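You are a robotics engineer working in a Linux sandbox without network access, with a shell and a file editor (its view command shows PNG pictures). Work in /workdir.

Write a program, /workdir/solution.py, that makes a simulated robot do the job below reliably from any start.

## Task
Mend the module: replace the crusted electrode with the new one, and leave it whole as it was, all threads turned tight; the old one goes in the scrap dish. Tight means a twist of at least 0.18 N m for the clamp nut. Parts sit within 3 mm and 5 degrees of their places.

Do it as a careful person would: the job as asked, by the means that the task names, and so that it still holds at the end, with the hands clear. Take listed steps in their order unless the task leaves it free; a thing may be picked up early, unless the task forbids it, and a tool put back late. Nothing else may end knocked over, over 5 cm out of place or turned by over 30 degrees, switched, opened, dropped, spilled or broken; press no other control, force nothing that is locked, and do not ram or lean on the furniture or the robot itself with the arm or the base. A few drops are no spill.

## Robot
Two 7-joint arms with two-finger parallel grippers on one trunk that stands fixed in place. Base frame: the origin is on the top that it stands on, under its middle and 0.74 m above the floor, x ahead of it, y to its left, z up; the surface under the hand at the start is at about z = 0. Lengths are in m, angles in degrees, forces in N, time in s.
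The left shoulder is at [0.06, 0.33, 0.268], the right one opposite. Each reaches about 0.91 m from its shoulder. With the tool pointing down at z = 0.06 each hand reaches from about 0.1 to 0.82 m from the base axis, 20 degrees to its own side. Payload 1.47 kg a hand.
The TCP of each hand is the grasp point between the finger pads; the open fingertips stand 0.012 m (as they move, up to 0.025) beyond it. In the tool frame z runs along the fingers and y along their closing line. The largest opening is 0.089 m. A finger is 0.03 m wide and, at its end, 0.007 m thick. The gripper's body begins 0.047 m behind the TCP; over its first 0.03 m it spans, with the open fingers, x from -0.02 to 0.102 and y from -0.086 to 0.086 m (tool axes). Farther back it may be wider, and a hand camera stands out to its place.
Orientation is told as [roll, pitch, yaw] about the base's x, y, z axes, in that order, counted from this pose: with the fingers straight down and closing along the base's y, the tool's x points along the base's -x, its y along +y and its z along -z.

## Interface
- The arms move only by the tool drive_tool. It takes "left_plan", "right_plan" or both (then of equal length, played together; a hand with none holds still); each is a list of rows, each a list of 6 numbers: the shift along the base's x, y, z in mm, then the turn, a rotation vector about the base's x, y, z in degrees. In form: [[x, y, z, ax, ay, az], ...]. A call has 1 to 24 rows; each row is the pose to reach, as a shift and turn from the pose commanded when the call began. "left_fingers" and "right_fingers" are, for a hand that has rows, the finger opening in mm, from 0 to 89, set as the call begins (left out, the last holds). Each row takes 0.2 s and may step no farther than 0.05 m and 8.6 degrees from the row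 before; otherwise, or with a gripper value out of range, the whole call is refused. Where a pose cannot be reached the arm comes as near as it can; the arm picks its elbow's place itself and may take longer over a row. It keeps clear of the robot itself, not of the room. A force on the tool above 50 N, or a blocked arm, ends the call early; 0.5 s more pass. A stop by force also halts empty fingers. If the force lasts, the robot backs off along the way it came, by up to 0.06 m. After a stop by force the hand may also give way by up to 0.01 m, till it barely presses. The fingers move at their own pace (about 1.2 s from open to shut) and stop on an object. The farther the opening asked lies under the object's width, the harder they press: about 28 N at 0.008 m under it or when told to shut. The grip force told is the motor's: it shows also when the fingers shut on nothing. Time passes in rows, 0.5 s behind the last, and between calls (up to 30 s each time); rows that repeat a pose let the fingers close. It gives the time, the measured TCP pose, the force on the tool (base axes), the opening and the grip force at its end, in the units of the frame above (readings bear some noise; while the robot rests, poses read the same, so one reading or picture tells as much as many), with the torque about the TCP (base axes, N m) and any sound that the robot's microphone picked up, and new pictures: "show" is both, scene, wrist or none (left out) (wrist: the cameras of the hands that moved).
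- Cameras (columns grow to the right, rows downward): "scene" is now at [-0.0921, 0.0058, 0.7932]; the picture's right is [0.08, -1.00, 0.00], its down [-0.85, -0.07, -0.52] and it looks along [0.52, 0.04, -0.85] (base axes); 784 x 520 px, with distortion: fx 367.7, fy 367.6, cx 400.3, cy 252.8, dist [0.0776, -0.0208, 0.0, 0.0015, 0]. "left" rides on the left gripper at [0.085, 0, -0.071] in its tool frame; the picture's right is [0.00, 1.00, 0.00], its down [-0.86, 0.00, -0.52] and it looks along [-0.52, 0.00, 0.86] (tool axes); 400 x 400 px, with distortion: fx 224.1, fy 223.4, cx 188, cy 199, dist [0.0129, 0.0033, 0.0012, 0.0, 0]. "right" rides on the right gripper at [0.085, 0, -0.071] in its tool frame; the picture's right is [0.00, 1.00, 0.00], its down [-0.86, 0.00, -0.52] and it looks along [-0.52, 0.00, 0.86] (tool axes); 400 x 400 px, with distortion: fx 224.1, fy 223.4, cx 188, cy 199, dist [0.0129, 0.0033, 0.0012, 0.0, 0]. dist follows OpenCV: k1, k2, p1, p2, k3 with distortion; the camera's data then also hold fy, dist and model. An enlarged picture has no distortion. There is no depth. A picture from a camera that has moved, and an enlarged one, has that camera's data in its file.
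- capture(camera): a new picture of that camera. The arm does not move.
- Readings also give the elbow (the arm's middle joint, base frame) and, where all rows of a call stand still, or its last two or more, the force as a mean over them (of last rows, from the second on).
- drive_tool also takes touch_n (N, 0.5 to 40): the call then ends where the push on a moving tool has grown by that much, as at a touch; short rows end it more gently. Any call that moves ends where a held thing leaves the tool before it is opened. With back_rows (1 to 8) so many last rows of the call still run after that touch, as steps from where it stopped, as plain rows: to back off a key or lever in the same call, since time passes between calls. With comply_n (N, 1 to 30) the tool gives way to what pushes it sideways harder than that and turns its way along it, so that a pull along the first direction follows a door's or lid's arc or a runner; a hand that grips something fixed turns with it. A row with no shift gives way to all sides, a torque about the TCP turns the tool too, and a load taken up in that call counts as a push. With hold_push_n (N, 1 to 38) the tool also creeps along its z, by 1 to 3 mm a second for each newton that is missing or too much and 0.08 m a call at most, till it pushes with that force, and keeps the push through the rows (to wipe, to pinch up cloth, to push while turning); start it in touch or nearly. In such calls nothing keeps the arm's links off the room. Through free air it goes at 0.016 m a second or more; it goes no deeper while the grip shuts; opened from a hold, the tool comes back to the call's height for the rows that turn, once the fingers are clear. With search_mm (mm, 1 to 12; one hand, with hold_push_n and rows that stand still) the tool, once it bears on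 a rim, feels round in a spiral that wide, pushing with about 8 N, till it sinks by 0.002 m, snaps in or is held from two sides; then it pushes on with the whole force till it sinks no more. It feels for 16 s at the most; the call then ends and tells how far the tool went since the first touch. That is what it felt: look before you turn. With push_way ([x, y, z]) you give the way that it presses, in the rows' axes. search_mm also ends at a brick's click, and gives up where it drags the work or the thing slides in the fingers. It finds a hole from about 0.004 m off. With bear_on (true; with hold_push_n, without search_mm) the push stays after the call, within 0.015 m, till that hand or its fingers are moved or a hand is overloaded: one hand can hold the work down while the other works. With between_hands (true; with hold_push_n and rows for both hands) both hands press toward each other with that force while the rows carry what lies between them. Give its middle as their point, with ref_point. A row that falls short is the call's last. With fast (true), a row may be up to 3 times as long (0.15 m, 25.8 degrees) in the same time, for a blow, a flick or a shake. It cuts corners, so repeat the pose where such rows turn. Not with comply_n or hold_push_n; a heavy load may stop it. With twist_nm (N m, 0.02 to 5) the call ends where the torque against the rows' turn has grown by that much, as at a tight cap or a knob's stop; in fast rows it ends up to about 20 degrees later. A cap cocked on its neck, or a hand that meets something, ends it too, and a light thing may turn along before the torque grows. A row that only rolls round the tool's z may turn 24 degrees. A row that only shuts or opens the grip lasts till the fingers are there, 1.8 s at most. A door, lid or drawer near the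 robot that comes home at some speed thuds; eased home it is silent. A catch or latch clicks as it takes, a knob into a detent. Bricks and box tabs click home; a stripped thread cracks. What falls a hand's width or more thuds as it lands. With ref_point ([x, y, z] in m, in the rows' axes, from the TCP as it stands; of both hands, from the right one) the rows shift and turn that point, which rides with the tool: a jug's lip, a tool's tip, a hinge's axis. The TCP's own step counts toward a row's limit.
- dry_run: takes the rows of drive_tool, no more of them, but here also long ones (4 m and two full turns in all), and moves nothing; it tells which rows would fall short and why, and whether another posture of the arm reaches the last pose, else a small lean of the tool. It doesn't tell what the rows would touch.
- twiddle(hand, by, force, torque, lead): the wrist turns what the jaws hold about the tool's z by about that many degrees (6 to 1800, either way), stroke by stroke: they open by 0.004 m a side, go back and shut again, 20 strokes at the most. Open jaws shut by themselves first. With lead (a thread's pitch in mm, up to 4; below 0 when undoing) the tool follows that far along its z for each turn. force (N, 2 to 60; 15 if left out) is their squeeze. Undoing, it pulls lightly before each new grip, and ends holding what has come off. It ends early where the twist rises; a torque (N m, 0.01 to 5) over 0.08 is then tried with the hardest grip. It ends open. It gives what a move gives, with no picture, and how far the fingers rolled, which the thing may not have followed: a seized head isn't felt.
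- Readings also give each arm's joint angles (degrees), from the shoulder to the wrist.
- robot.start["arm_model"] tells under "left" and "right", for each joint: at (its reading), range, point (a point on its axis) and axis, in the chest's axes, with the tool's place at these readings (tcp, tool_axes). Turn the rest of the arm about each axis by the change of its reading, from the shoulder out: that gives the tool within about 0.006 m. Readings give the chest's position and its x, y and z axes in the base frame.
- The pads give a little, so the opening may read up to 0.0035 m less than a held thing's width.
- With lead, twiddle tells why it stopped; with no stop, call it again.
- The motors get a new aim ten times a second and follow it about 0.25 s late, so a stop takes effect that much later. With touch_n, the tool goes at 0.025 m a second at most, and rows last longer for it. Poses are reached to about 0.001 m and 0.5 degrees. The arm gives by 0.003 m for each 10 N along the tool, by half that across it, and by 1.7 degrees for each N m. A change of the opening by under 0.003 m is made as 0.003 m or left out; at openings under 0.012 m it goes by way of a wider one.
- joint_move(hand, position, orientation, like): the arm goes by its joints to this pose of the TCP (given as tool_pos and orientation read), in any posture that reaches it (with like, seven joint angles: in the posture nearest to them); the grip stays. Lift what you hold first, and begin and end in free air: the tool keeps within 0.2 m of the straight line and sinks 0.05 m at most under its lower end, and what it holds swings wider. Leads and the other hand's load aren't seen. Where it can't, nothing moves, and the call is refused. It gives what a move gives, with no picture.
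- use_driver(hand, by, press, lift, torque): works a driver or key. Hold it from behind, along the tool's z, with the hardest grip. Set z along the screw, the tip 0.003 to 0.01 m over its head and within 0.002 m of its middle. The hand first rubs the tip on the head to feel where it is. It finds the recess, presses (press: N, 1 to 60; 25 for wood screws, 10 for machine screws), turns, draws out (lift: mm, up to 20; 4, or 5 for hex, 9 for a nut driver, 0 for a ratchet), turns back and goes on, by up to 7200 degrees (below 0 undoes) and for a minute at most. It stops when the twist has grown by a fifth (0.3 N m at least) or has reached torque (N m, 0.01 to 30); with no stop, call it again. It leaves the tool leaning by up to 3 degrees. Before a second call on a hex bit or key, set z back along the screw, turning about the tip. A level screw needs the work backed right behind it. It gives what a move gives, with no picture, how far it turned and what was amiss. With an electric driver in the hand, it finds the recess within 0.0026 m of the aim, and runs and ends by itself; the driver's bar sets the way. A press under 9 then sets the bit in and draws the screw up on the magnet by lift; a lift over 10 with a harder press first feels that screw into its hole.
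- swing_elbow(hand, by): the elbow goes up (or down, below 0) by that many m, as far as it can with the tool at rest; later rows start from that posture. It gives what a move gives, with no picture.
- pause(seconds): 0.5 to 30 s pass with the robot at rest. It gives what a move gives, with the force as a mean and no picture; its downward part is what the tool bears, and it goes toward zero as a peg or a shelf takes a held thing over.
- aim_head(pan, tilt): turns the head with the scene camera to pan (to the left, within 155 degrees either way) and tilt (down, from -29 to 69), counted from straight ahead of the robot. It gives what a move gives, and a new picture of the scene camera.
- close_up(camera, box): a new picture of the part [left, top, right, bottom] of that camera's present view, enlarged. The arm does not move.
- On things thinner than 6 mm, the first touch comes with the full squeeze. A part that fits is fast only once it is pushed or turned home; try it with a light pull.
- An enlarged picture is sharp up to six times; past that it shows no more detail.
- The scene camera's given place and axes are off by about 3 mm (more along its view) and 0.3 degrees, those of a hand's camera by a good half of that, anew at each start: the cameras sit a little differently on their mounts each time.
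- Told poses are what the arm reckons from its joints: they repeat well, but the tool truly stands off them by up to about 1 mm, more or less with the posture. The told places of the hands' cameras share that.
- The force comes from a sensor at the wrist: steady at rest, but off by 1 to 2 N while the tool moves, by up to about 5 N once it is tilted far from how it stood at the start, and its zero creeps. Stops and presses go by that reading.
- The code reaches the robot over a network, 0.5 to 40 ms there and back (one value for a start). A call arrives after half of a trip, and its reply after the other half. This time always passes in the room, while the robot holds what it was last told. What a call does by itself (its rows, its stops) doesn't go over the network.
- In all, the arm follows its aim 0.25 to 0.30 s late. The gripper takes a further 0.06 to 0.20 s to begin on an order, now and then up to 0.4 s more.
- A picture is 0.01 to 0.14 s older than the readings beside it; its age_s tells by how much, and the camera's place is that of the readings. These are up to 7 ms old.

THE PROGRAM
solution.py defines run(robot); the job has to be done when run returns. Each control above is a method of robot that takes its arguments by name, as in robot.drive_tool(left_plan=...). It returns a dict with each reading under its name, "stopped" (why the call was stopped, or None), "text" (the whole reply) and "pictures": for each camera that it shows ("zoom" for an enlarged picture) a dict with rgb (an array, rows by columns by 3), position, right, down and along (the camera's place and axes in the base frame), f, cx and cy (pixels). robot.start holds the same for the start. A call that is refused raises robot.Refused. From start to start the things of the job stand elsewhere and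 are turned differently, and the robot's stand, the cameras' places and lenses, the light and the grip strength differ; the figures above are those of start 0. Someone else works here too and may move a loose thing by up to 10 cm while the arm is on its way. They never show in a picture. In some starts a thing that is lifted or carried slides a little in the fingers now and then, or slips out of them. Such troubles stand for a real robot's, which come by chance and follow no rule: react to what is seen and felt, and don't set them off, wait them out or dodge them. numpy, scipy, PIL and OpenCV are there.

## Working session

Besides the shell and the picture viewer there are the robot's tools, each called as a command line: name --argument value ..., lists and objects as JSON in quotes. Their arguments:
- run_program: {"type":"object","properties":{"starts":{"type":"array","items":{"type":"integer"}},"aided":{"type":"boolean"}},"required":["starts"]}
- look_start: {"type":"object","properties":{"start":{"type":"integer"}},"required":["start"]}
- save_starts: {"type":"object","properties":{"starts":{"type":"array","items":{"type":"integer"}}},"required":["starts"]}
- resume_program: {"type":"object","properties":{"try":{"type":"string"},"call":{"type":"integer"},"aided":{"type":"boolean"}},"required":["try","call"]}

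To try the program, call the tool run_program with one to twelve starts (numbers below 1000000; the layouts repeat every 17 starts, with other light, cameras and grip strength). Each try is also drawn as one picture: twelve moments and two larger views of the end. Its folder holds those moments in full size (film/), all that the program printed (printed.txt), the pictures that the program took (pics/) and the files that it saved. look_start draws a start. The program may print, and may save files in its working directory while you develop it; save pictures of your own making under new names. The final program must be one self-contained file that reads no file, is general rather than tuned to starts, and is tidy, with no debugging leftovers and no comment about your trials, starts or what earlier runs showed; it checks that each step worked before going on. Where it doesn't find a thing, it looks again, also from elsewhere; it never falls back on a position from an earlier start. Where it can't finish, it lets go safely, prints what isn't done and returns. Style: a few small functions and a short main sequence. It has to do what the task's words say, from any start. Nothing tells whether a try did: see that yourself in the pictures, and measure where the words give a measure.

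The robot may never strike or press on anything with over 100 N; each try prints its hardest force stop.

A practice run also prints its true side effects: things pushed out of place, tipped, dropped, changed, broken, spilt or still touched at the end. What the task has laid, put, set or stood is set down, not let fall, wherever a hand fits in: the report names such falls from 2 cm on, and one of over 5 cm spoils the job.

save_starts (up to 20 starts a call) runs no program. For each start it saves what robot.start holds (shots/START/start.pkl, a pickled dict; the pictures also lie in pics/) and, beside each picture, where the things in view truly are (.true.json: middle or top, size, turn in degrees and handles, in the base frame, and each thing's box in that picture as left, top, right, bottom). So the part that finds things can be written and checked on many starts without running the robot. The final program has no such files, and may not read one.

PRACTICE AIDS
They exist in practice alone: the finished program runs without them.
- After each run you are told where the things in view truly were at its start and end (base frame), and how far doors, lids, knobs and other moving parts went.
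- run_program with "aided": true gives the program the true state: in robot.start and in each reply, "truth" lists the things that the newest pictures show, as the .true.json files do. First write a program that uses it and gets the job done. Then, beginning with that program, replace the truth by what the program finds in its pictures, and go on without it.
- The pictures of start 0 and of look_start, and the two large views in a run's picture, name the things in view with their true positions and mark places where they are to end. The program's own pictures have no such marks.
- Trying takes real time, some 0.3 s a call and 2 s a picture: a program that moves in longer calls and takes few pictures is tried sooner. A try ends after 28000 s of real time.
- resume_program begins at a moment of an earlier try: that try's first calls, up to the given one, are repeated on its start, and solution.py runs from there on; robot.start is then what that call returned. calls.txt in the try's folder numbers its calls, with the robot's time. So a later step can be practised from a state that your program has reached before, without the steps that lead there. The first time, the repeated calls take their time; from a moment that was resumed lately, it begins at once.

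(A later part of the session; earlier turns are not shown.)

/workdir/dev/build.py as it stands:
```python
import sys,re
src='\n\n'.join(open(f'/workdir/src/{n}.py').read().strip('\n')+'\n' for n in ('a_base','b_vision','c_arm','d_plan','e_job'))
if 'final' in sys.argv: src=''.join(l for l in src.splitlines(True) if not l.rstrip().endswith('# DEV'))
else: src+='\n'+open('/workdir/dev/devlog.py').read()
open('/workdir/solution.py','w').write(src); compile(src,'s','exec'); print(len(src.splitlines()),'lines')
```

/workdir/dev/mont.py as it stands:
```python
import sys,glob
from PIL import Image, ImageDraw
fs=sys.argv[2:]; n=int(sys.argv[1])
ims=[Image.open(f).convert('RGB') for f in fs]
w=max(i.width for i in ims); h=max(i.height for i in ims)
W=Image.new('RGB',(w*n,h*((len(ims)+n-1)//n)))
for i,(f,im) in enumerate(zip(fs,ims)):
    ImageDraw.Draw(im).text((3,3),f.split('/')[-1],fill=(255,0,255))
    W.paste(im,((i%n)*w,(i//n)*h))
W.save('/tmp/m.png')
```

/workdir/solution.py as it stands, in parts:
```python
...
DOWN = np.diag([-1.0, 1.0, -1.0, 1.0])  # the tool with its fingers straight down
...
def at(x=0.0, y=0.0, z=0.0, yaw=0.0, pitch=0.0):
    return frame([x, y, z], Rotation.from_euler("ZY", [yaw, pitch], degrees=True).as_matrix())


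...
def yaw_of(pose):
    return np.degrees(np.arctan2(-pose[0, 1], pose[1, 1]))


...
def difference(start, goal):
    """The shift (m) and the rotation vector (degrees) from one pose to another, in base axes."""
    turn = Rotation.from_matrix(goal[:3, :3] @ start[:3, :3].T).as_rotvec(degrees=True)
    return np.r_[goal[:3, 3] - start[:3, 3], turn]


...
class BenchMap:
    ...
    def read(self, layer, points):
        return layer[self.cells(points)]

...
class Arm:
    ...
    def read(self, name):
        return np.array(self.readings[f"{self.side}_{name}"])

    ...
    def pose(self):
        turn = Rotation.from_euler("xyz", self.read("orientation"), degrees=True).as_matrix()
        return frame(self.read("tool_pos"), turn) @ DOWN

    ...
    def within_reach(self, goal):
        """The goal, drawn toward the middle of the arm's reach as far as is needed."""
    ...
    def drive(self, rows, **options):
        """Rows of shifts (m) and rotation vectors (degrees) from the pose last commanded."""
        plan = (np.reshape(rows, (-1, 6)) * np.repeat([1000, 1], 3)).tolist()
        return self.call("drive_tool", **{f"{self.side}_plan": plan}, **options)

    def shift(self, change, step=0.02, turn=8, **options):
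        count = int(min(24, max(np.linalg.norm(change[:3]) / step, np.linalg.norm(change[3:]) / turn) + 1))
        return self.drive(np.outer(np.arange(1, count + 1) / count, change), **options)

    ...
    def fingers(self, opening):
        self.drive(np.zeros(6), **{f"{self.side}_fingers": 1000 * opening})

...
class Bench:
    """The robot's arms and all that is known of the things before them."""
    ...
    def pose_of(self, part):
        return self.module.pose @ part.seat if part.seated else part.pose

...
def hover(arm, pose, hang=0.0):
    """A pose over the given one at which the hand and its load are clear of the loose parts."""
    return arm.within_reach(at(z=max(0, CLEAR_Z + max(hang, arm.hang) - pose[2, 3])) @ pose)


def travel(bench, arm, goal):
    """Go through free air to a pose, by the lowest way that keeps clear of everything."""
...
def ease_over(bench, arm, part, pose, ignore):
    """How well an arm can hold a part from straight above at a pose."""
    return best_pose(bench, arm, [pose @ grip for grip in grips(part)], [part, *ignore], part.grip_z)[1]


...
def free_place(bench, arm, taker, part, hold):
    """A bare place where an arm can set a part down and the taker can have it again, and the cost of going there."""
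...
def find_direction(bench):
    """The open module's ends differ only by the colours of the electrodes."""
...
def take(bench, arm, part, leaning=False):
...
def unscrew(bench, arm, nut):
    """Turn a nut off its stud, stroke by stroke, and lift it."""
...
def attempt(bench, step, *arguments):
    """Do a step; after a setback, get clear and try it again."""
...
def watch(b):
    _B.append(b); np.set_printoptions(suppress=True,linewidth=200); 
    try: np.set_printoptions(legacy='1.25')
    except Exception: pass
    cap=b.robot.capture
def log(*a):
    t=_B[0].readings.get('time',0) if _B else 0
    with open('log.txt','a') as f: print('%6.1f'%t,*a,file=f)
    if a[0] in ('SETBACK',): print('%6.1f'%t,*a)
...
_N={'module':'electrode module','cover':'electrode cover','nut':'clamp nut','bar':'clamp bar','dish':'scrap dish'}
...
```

```bash
cd /workdir && grep -B14 -A22 "SETBACK the nut" runs/021_start303/log.txt | grep -v "settle\|travel"| cut -c1-170; echo; grep -B14 -A32 "SETBACK the nut" runs/021_start313/log.txt | grep -v "settle\|travel"| cut -c1-170
```

```text
 699.2 stroke (-0.2 0.1 0.2 | -0.1 0.0 -0.0) 5.3 [-0.6  0.7  2.8] 0.03 None
 708.9 stroke (-0.1 0.1 -0.6 | -0.2 -0.0 -0.0) 4.6 [-0.5  0.5  2.5] 0.02 None
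 719.9 stroke (0.5 0.6 -0.2 | -0.2 -0.1 -0.0) 3.8 [-1.1  2.5 -0.2] 0.02 None
 729.4 stroke (0.4 0.5 -0.4 | -0.2 -0.1 -0.0) 3.1 [-0.9  3.   0.2] 0.02 None
 738.6 stroke (0.3 0.5 -0.3 | -0.3 0.1 -0.0) 2.4 [-0.5  2.8  0.4] 0.03 None
 748.4 stroke (0.4 0.7 -0.2 | -0.2 -0.0 -0.0) 1.7 [-0.9  2.9  0.3] 0.02 None
 757.6 stroke (0.3 0.7 0.1 | -0.2 -0.0 -0.0) 0.9 [-0.3  2.9  0. ] 0.02 None
 767.0 stroke (0.1 0.5 -0.2 | -0.2 -0.1 -0.0) 0.2 [-0.2  3.   0.2] 0.03 None
 774.1 stroke (0.2 -0.7 0.3 | 0.0 0.0 0.0) 0.0 [0.3 0.1 0.4] 0.02 stopped in row 3 (left hand): the torque
 775.8 down 2098.383964136792 2160.000000000002
 795.7 SETBACK the nut does not get tight
 803.3 locate module [0.44 1.  ] 0.72 (-0.5 -0.2 -0.0 | -0.0 -0.0 0.0) truth err 0.1 -1.1 yaw 0.8 z 0.061 tilt 0
 811.7 straddle [294. 164.  34.] [1.] (0.4 0.4 0.5 | -0.0 0.0 -1.3)
 817.8 stroke (0.1 -0.5 0.6 | 0.0 -0.2 -0.0) 0.0 [ 0.8 -2.1  0.3] -0.06 stopped in row 2 (left hand): the torque
 821.7 down 10.9778333866808 162.23773097207018
 831.9 tight 11 0.3 0.0 [ 4.3 -0.4  1.7]
 836.2 == put a nut on
 839.0 locate nut [1.] 1.0 (-1.0 -0.9 -0.0 | 0.0 -0.0 0.2) truth err -0.6 -1.3 yaw -10.7 z 0.008 tilt 0
 845.4 locate nut [1.] 1.0 (0.7 1.1 0.0 | -0.0 -0.0 2.3) truth err 0.2 -0.2 yaw -8.4 z 0.008 tilt 0
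 848.0 at grip (-0.3 0.0 -0.1 | 0.0 0.0 0.1)
 849.5 hold nut [1.] (0.2 0.1 0.0 | 0.0 0.0 -2.3) (0.0 0.0 0.0 | 0.1 -0.4 0.0)
 856.2 locate module [0.46 1.  ] 0.73 (-0.6 -0.4 -0.0 | -0.0 -0.0 -0.0) truth err -0.0 -1.1 yaw 0.8 z 0.061 tilt 0
 856.2 hold nut [1.] (0.0 -0.2 -0.5 | 0.0 0.0 -0.0) (0.2 0.1 0.0 | 0.1 -0.4 -2.3)

 532.6 work_in nut (-0.2 -0.0 3.9 | 0.4 -0.4 -0.1) [-0.3  0.7 -0.5]
 538.0 work_in nut (-0.1 0.6 0.4 | 0.5 -0.1 0.3) [-1.3  2.7  3.1]
 541.5 == tighten it
 543.6 locate module [0.58 1.  ] 0.79 (-0.5 -0.4 -0.0 | -0.0 -0.0 -0.1) truth err 1.1 0.1 yaw -0.2 z 0.061 tilt 0
 551.5 straddle [282. 152.  22.] [1.] (0.0 0.5 0.3 | 0.0 0.0 -0.3)
 562.2 stroke (-0.6 -0.1 0.2 | 0.1 -0.1 0.0) 5.3 [-0.1  0.5  1.2] -0.02 stopped in row 12 (left hand): the torqu
 566.3 SETBACK the nut does not run down its thread
 572.7 locate module [0.69 1.  ] 0.84 (0.5 -0.4 -0.0 | -0.0 -0.0 0.1) truth err 1.6 0.2 yaw -0.1 z 0.061 tilt 0
 579.6 straddle [282. 152.  22.] [1.] (-0.6 0.5 0.3 | -0.0 0.0 0.6)
 590.0 stroke (-0.9 -0.4 -0.0 | -0.1 -0.0 -0.0) 4.8 [-3.9  0.7  3.7] 0.03 None
 604.1 stroke (-0.2 -0.1 0.6 | -0.0 0.3 0.0) 4.1 [-0.5  1.   3.1] 0.03 None
 616.3 stroke (-0.4 -0.6 -0.2 | 0.3 0.1 -0.0) 3.4 [ 0.1  0.5 -0.3] 0.01 None
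 626.7 stroke (-0.2 -0.3 0.2 | 0.1 -0.1 -0.0) 2.7 [-0.1  0.7  0.1] 0.01 None
 636.4 stroke (-0.7 -0.5 0.1 | 0.1 0.0 -0.0) 2.0 [ 0.5 -2.  -0.5] -0.02 None
 646.1 stroke (-0.8 -0.5 0.3 | 0.4 0.1 -0.0) 1.2 [-2.7 -0.8  0.6] 0.04 None
 655.3 stroke (-0.3 -0.3 0.5 | 0.2 -0.1 -0.0) 0.5 [ 0.1  0.5 -0.1] 0.02 None
 663.3 stroke (0.2 -0.5 0.8 | -0.2 0.1 -0.0) 0.0 [-0.3  0.8 -0.3] -0.19 stopped in row 8 (left hand): the torque
 668.2 down 1945.952456648573 2002.862280702022
 671.9 tight 2 0.34 0.01 [-0.7 -0.1 -0.4]
 675.3 == put a nut on
 680.0 locate nut [1.] 1.0 (0.1 0.0 0.0 | 0.0 0.0 0.1) truth err 0.5 0.8 yaw -79.1 z 0.008 tilt 0
 686.4 locate nut [1.] 1.0 (-0.5 -0.5 0.0 | 0.0 0.0 0.3) truth err 0.0 0.2 yaw -78.8 z 0.008 tilt 0
```

```bash
cd /workdir && grep -n capture runs/021_start303/calls.txt | awk '$0~/ 4[5-9][0-9]\.| 5[0-6][0-9]\./' | head -20; ls runs/021_start303/pics | grep png | awk -F_ '$1>240 && $1<350' | tr '\n' ' '
```

```text
246:246 451.3 s capture
248:248 456.5 s capture
252:252 461.0 s capture
257:257 472.1 s capture
281:281 539.3 s capture
283:283 544.5 s capture
288:288 549.7 s capture
294:294 558.1 s capture
244_left.png 257_right.png 260_right.png 265_right.png 285_left.png 287_left.png 292_left.png 297_left.png 323_left.png 326_left.png 331_left.png 337_left.png 
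```

```bash
cd /workdir && P=runs/021_start303/pics; python3 - <<'EOF'
from PIL import Image
P='/workdir/runs/021_start303/pics/'
fs=['265_right.png','292_left.png','297_left.png','331_left.png','337_left.png']
W=Image.new('RGB',(5*360,400))
for i,f in enumerate(fs):
    W.paste(Image.open(P+f).crop((128,170,248,310)).resize((360,400),Image.BICUBIC),(360*i,0))
W.save('/tmp/m.png')
EOF
```

```text
(no output)
```

View /tmp/m.png

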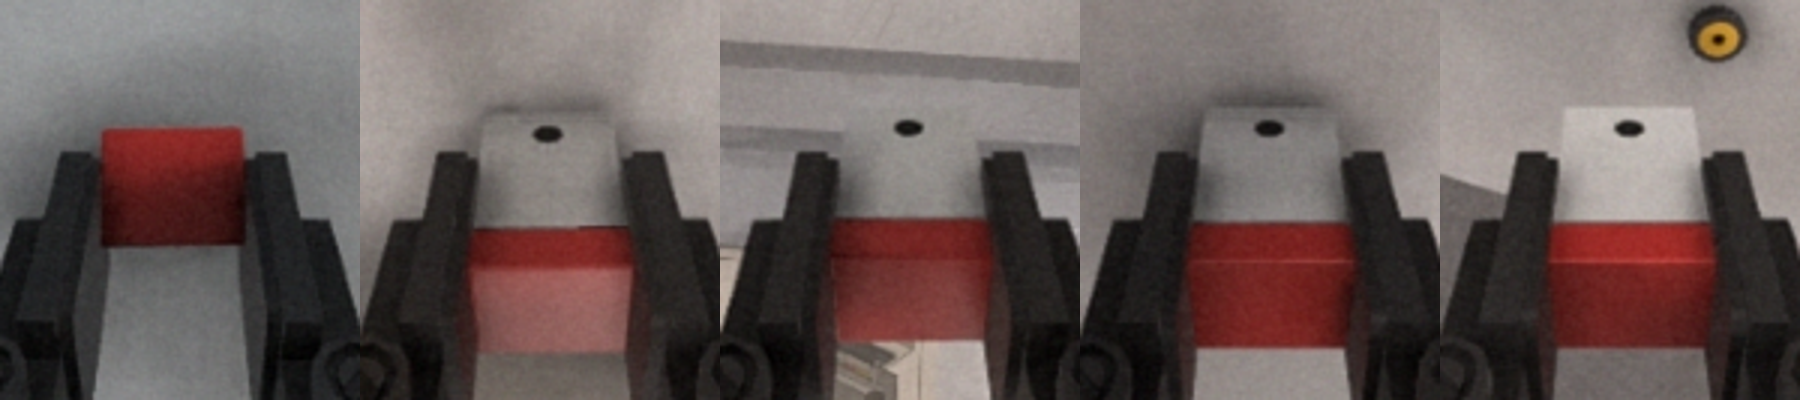

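```bash
cd /workdir && sed -n '/put the cover/,$p' runs/021_start304/log.txt | grep -v "settle" | cut -c1-190; grep "set_down cover" runs/021_start304/log.txt; echo; sed -n '/fit the new/,$p' runs/021_start305/log.txt | grep -v "settle" | cut -c1-170 | head -14; ls runs/021_start304/pics | grep png | awk -F_ '$1>500' | tr '\n' ' '; ls runs/021_start305/pics | grep png | awk -F_ '$1>250' | tr '\n' ' '
```

```text
 746.3 == put the cover on
 747.2 travel left [0.0]
 749.9 locate cover [0.92 0.88 0.95] 0.92 (0.6 -1.2 -0.0 | 0.0 -0.0 0.2) truth err 0.3 0.6 yaw 0.1 z 0.055 tilt 0
 753.5 locate cover [0.   0.23 0.  ] 0.08 (0.3 0.2 0.0 | -0.0 0.0 -2.2) truth err -86.4 -32.2 yaw -0.1 z 0.055 tilt 0
 753.5 hunt cover []
 753.5 travel left [0.0]
 755.9 travel right [111.63, 111.66, 111.69, 111.72, 111.01, 104.13]
 758.8 hunt cover []
 758.8 travel left [0.0]
 762.3 travel right [114.95, 114.98, 115.01, 115.04, 110.87, 103.58]
 766.3 hunt cover []
 766.3 travel left [0.0]
 771.1 travel right [114.28, 114.31, 114.34, 114.37, 110.04, 102.41]
 776.0 hunt cover []
 776.0 travel left [0.0]
 782.5 travel right [114.43, 114.46, 114.49, 114.52, 109.8, 101.43]
 789.8 hunt cover []
 789.8 travel left [0.0]
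 797.1 travel right [114.52, 114.55, 114.58, 114.61, 109.99, 101.78]
 803.4 hunt cover []
 803.4 SETBACK the cover is nowhere to be seen
 810.6 travel left [0.0]
 812.6 locate cover [0.   0.28 0.  ] 0.09 (6.5 2.1 0.0 | 0.0 0.0 -2.0) truth err -80.2 -30.3 yaw 0.1 z 0.055 tilt 0
 812.6 hunt cover []
 812.6 travel left [0.0]
 817.4 travel right [114.49, 114.52, 114.55, 114.58, 110.09, 102.31]
 822.4 hunt cover []
 822.4 travel left [0.0]
 827.0 travel right [114.5, 114.53, 114.56, 114.59, 110.58, 103.38]
 831.0 hunt cover []
 831.0 travel left [0.0]
 835.9 travel right [114.52, 114.55, 114.58, 114.61, 110.29, 102.55]
 840.7 hunt cover []
 840.7 travel left [0.0]
 847.2 travel right [114.78, 114.81, 114.84, 114.87, 110.07, 101.58]
 854.5 hunt cover []
 854.5 travel left [0.0]
 861.9 travel right [114.76, 114.79, 114.82, 114.85, 110.33, 101.96]
 868.1 hunt cover []
 868.1 SETBACK the cover is nowhere to be seen
 875.2 travel left [0.0]
 877.4 locate cover [0.   0.27 0.  ] 0.53 (86.9 32.8 0.0 | -0.0 -0.0 177.7) truth err 0.2 0.4 yaw -0.2 z 0.055 tilt 0
 877.4 travel left [0.0]
 878.8 locate cover [0.77 0.63 0.39] 0.63 (-0.1 0.2 -0.0 | 0.0 -0.0 -0.0) truth err 0.1 0.6 yaw -0.2 z 0.055 tilt 0
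 881.5 SETBACK the left hand touched something on its way down
 887.0 travel left [0.0]
 888.8 locate cover [0.92 0.55 0.52] 0.66 (0.0 -0.6 -0.0 | -0.0 0.0 0.3) truth err 0.2 -0.0 yaw 0.1 z 0.055 tilt 0
 892.6 locate cover [0.83 0.5  0.62] 0.65 (0.2 1.6 -0.0 | 0.0 0.0 0.1) truth err 0.3 1.6 yaw 0.2 z 0.055 tilt 0
 895.6 at grip (-0.1 0.2 -0.1 | -0.1 0.3 0.1)
 896.9 gap cover 0.014 27.6 [ 0.7 -1.   0.2]
 896.9 hold cover [0.29 0.37 0.59] (0.5 -0.5 -0.4 | 0.1 -0.0 0.1) (-1.3 -0.0 0.4 | 0.3 -0.2 -0.2)
 901.4 travel left [0.0]
 912.5 set_down cover True (0.3 0.3 0.2 | -0.0 0.1 -0.1)
 917.4 travel left [0.0]
 918.8 locate cover [0.9  0.86 0.97] 0.91 (0.4 -0.2 -0.0 | 0.0 0.0 -0.2) truth err -0.3 0.1 yaw -0.3 z 0.055 tilt 0
 921.6 locate cover [0.81 0.74 0.84] 0.83 (-0.3 0.0 -0.0 | 0.0 -0.0 0.0) truth err -0.6 0.2 yaw -0.2 z 0.055 tilt 0
 925.2 at grip (0.3 0.1 0.3 | -0.1 0.2 -0.3)
 926.7 gap cover 0.014 27.6 [-0.1 -0.3  0.7]
 926.7 hold cover [0.72 0.63 0.47] (-0.1 -0.6 -0.0 | -0.0 -0.0 0.3) (-0.2 -0.0 0.3 | 0.2 -0.1 0.0)
 930.8 travel left [0.0]
 936.7 locate module [0.73 1.   1.  ] 0.91 (-0.1 -0.2 0.0 | -0.0 -0.0 0.0) truth err 0.3 0.3 yaw -0.3 z 0.061 tilt 0
 936.7 hold cover [0.68 0.58 0.69] (-0.0 0.2 1.0 | 0.0 0.0 -0.0) (-0.3 -0.6 0.3 | 0.2 -0.1 0.3)
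 936.7 travel left [0.0]
 953.8 work_in cover (0.8 0.3 -0.5 | -0.1 0.1 -0.0) [-0.2 -0.3 -0.4]
 957.1 == draw the hands back
 957.1 travel left [0.0]
 961.1 travel right [105.93, 105.96, 105.99, 106.02, 100.47, 84.81]
  66.6 set_down cover True (0.3 0.7 0.6 | 0.1 0.3 -0.1)
 912.5 set_down cover True (0.3 0.3 0.2 | -0.0 0.1 -0.1)

 414.8 == fit the new electrode
 416.3 travel left [0.0]
 420.9 travel right [0.0]
 422.9 locate new electrode [0.85] 0.85 (5.4 4.4 -0.0 | 0.0 0.0 0.7) truth err 1.9 0.0 yaw 0.1 z 0.023 tilt 0
 428.9 locate new electrode [0.31] 0.52 (10.1 -4.1 0.0 | -0.0 -0.0 -87.5) truth err 12.0 -4.1 yaw -87.4 z 0.023 tilt 0
 428.9 SETBACK the new electrode has moved
 437.0 travel right [0.0]
 438.0 locate new electrode [0.24] 1.0 (-10.2 3.7 -0.0 | -0.0 0.0 -92.7) truth err 1.8 -0.4 yaw -0.1 z 0.023 tilt 0
 444.0 locate new electrode [0.35] 0.73 (9.7 -3.7 0.0 | -0.0 0.0 -87.9) truth err 11.5 -4.0 yaw -88.0 z 0.023 tilt 0
 444.0 SETBACK the new electrode has moved
 450.9 travel right [0.0]
 451.9 locate new electrode [0.19] 0.98 (-9.8 3.7 -0.0 | -0.0 0.0 -92.1) truth err 1.7 -0.3 yaw -0.1 z 0.023 tilt 0
 457.9 locate new electrode [0.31] 0.65 (10.6 -4.2 0.0 | -0.0 0.0 -87.7) truth err 12.3 -4.5 yaw -87.8 z 0.023 tilt 0
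 457.9 SETBACK the new electrode has moved
502_scene.png 503_left.png 504_right.png 509_scene.png 510_left.png 511_right.png 516_scene.png 517_left.png 518_right.png 523_left.png 528_scene.png 529_left.png 530_right.png 535_scene.png 536_left.png 537_right.png 542_scene.png 543_left.png 544_right.png 549_scene.png 550_left.png 551_right.png 556_scene.png 557_left.png 558_right.png 563_left.png 565_left.png 573_left.png 575_left.png 579_left.png 592_left.png 594_left.png 599_left.png 606_left.png 255_left.png 260_left.png 273_right.png 275_right.png 283_right.png 285_right.png 292_right.png 295_right.png 302_right.png 304_right.png 
```

```bash
cd /workdir && python3 dev/mont.py 4 runs/021_start304/pics/523_left.png runs/021_start304/pics/563_left.png runs/021_start305/pics/273_right.png runs/021_start305/pics/275_right.png && python3 - <<'EOF'
from PIL import Image
a=Image.open('/tmp/m.png'); b=Image.open('/workdir/runs/021_start304/pics/528_scene.png'); c=Image.open('/workdir/runs/021_start310/film.png'); print(c.size)
W=Image.new('RGB',(1600,920)); W.paste(a,(0,0)); W.paste(b,(0,400)); 
import glob
f=sorted(glob.glob('/workdir/runs/021_start310/pics/*_scene.png')); print(f); W.paste(Image.open(f[-3]),(800,400)); W.save('/tmp/m.png')
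EOF
```

```text
(1280, 1000)
['/workdir/runs/021_start310/pics/000_scene.png', '/workdir/runs/021_start310/pics/006_scene.png', '/workdir/runs/021_start310/pics/220_scene.png', '/workdir/runs/021_start310/pics/243_scene.png', '/workdir/runs/021_start310/pics/252_scene.png', '/workdir/runs/021_start310/pics/273_scene.png', '/workdir/runs/021_start310/pics/283_scene.png']
```

View /tmp/m.png

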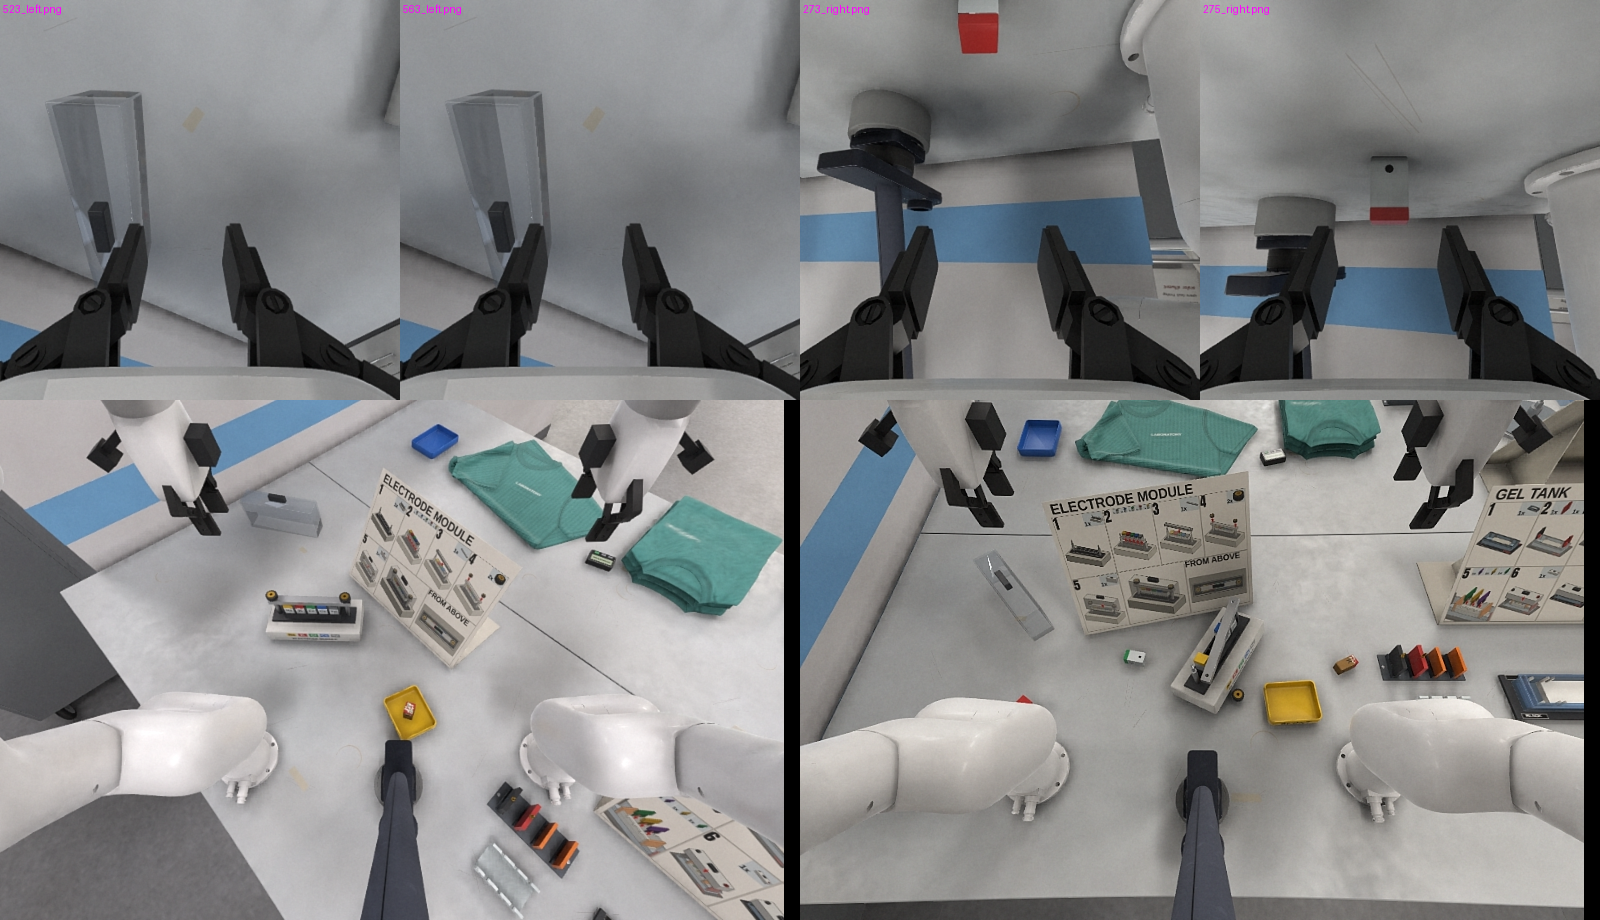

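```bash
cd /workdir && cat > dev/x2.py <<'EOF'

import pickle
def run(robot):
    bench = Bench(robot); watch(bench)
    attempt(bench, survey); attempt(bench, calibrate)
    arm = bench.worker
    rng = np.random.default_rng(int(1e6 * abs(bench.module.pose[0, 3])))
    data = []
    def things(t):
        t = t or []
        return t['things'] if isinstance(t, dict) else t
    def drop(part, lo):
        place = free_place(bench, arm, arm, part, arm.hold)[0]
        goal = hover(arm, place @ np.linalg.inv(arm.hold))
        d = difference(arm.pose, goal); d[3:] = 0; d[2] = 0
        u = rng.uniform(lo, 0.8)
        if u > 0: arm.shift(u * d, 0.02)
        p = arm.pose @ arm.hold; arm.load = None; part.pose = at(*p[:2, 3], yaw=yaw_of(p))
        v = d / np.linalg.norm(d) * rng.uniform(0.0, 0.02) * (u > 0)
        arm.drive(np.outer(np.arange(1, 5), v), **{f'{arm.side}_fingers': 1000 * part.width + 8})
        arm.fingers(0.089); robot.pause(seconds=2)
        rec = dict(name=part.name, release=p, views=[], module=bench.module.pose, seated=[q.seated for q in bench.parts], poses=[q.pose for q in bench.parts], corr=arm.correction, truth=[])
        x, y = p[:2, 3] - arm.shoulder[:2, 3]
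        for yaw in np.degrees(np.arctan2(y, x)) + 180 + np.array([-100, 0, 100]):
            try: travel(bench, arm, arm.within_reach(at(*p[:2, 3], 0.26, yaw) @ DOWN))
            except Setback as s: log('skip', s); continue
            r = robot.capture(camera=arm.side); rec['views'].append((r['pictures'][arm.side], arm.pose, float(arm.read('finger_gap')))); rec['truth'] += things(r.get('truth'))
        travel(bench, arm, arm.home)
        r = robot.capture(camera='scene'); rec['scene'] = r['pictures']['scene']; rec['truth'] += things(r.get('truth'))
        T = [t for t in rec['truth'] if t['name'] == _N.get(part.name, part.name) and 'centre' in t]
        known = [bench.pose_of(n)[:2, 3] for n in bench.nuts if n is not part] if part.round else []
        T = [t for t in T if not any(np.linalg.norm(k - t['centre'][:2]) < 0.01 for k in known)]
        rec['t'] = T[0] if T else None
        log('DROP', part.name, p[:3, 3].round(3), 'u %.2f' % u, T and (np.round(np.array(T[0]['centre']) - [*p[:2, 3], 0], 3), T[0]['tilt']))
        if T: part.pose = at(*T[0]['centre'][:2], yaw=T[0]['yaw'])
        data.append(rec); pickle.dump(data, open('drops.pkl', 'wb'))
    try:
        take(bench, arm, bench.cover); drop(bench.cover, 0.55)
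        for nut in bench.nuts:
            attempt(bench, lambda b: unscrew(b, arm, nut)); drop(nut, -0.1)
        attempt(bench, lambda b: take(b, arm, bench.bar)); drop(bench.bar, 0.3)
        find_direction(bench)
        attempt(bench, lambda b: take(b, arm, bench.old)); drop(bench.old, 0.1)
        if ease_over(bench, arm, bench.new, bench.new.pose, []) > 0.008:
            attempt(bench, lambda b: take(b, arm, bench.new)); drop(bench.new, -0.2)
    except Setback as s:
        log('SETBACK', s)
EOF
python3 dev/build.py && cat dev/x2.py >> solution.py
```

```text
1204 lines
```

```bash
cd /workdir && for s in 211 212 206; do echo == $s; grep -n "gap \|SETBACK" runs/020_start$s/log.txt | cut -c1-90 | head -12; done; echo == 4; grep -n "gap \|SETBACK" runs/019_start4/log.txt | cut -c1-90 | head -8; grep -c "TRIAL" runs/020_start212/log.txt
```

```text
== 211
18:  61.4 gap cover 0.014 28.4 [-0.1 -0.4 -0.2]
20:  63.9 SETBACK the cover slipped out of the fingers
39: 110.5 SETBACK the cover is nowhere to be seen
58: 166.2 SETBACK the cover is nowhere to be seen
77: 220.1 SETBACK the cover is nowhere to be seen
78: 226.4 SETBACK the cover is nowhere to be seen
== 212
19:  58.5 gap cover 0.0141 27.7 [-0.8  2.7  0.2]
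29:  91.2 gap cover 0.0141 27.8 [-0.3  0.5  0.3]
31:  94.2 SETBACK the cover slipped out of the fingers
39: 107.8 gap cover 0.0141 28.3 [-0.4  0.2 -0.4]
69: 226.0 SETBACK slid
77: 254.4 gap cover 0.0141 28.1 [-0.5 -0.4  0.6]
96: 318.3 SETBACK slid
99: 332.8 SETBACK the cover finds no rest there
== 206
17:  53.7 gap cover 0.0139 27.9 [ 0.4  2.3 -0.1]
28:  85.7 gap cover 0.0139 27.6 [ 0.2 -0.4  0.1]
38: 127.3 SETBACK slid
48: 157.2 gap cover 0.0139 28.1 [-0.2 -0.6  0. ]
82: 310.2 SETBACK slid
91: 341.1 gap cover 0.0139 27.4 [0.4 0.1 0.1]
100: 387.5 SETBACK slid
102: 393.6 SETBACK the cover slipped out of the fingers
== 4
23:  51.8 gap cover 0.014 27.9 [-1.4  1.6  0.6]
26:  59.0 SETBACK the cover slipped out of the fingers
86: 318.8 gap bar 0.02 27.4 [-0.6  0.1  0. ]
103: 357.9 gap crusted electrode 0.026 28.3 [-0.8  0.   0. ]
112: 382.6 SETBACK joint_move was refused: it found no way there; nothing moved
114: 386.1 SETBACK joint_move was refused: it found no way there; nothing moved
116: 390.0 SETBACK joint_move was refused: it found no way there; nothing moved
118: 394.0 SETBACK joint_move was refused: it found no way there; nothing moved
8
```

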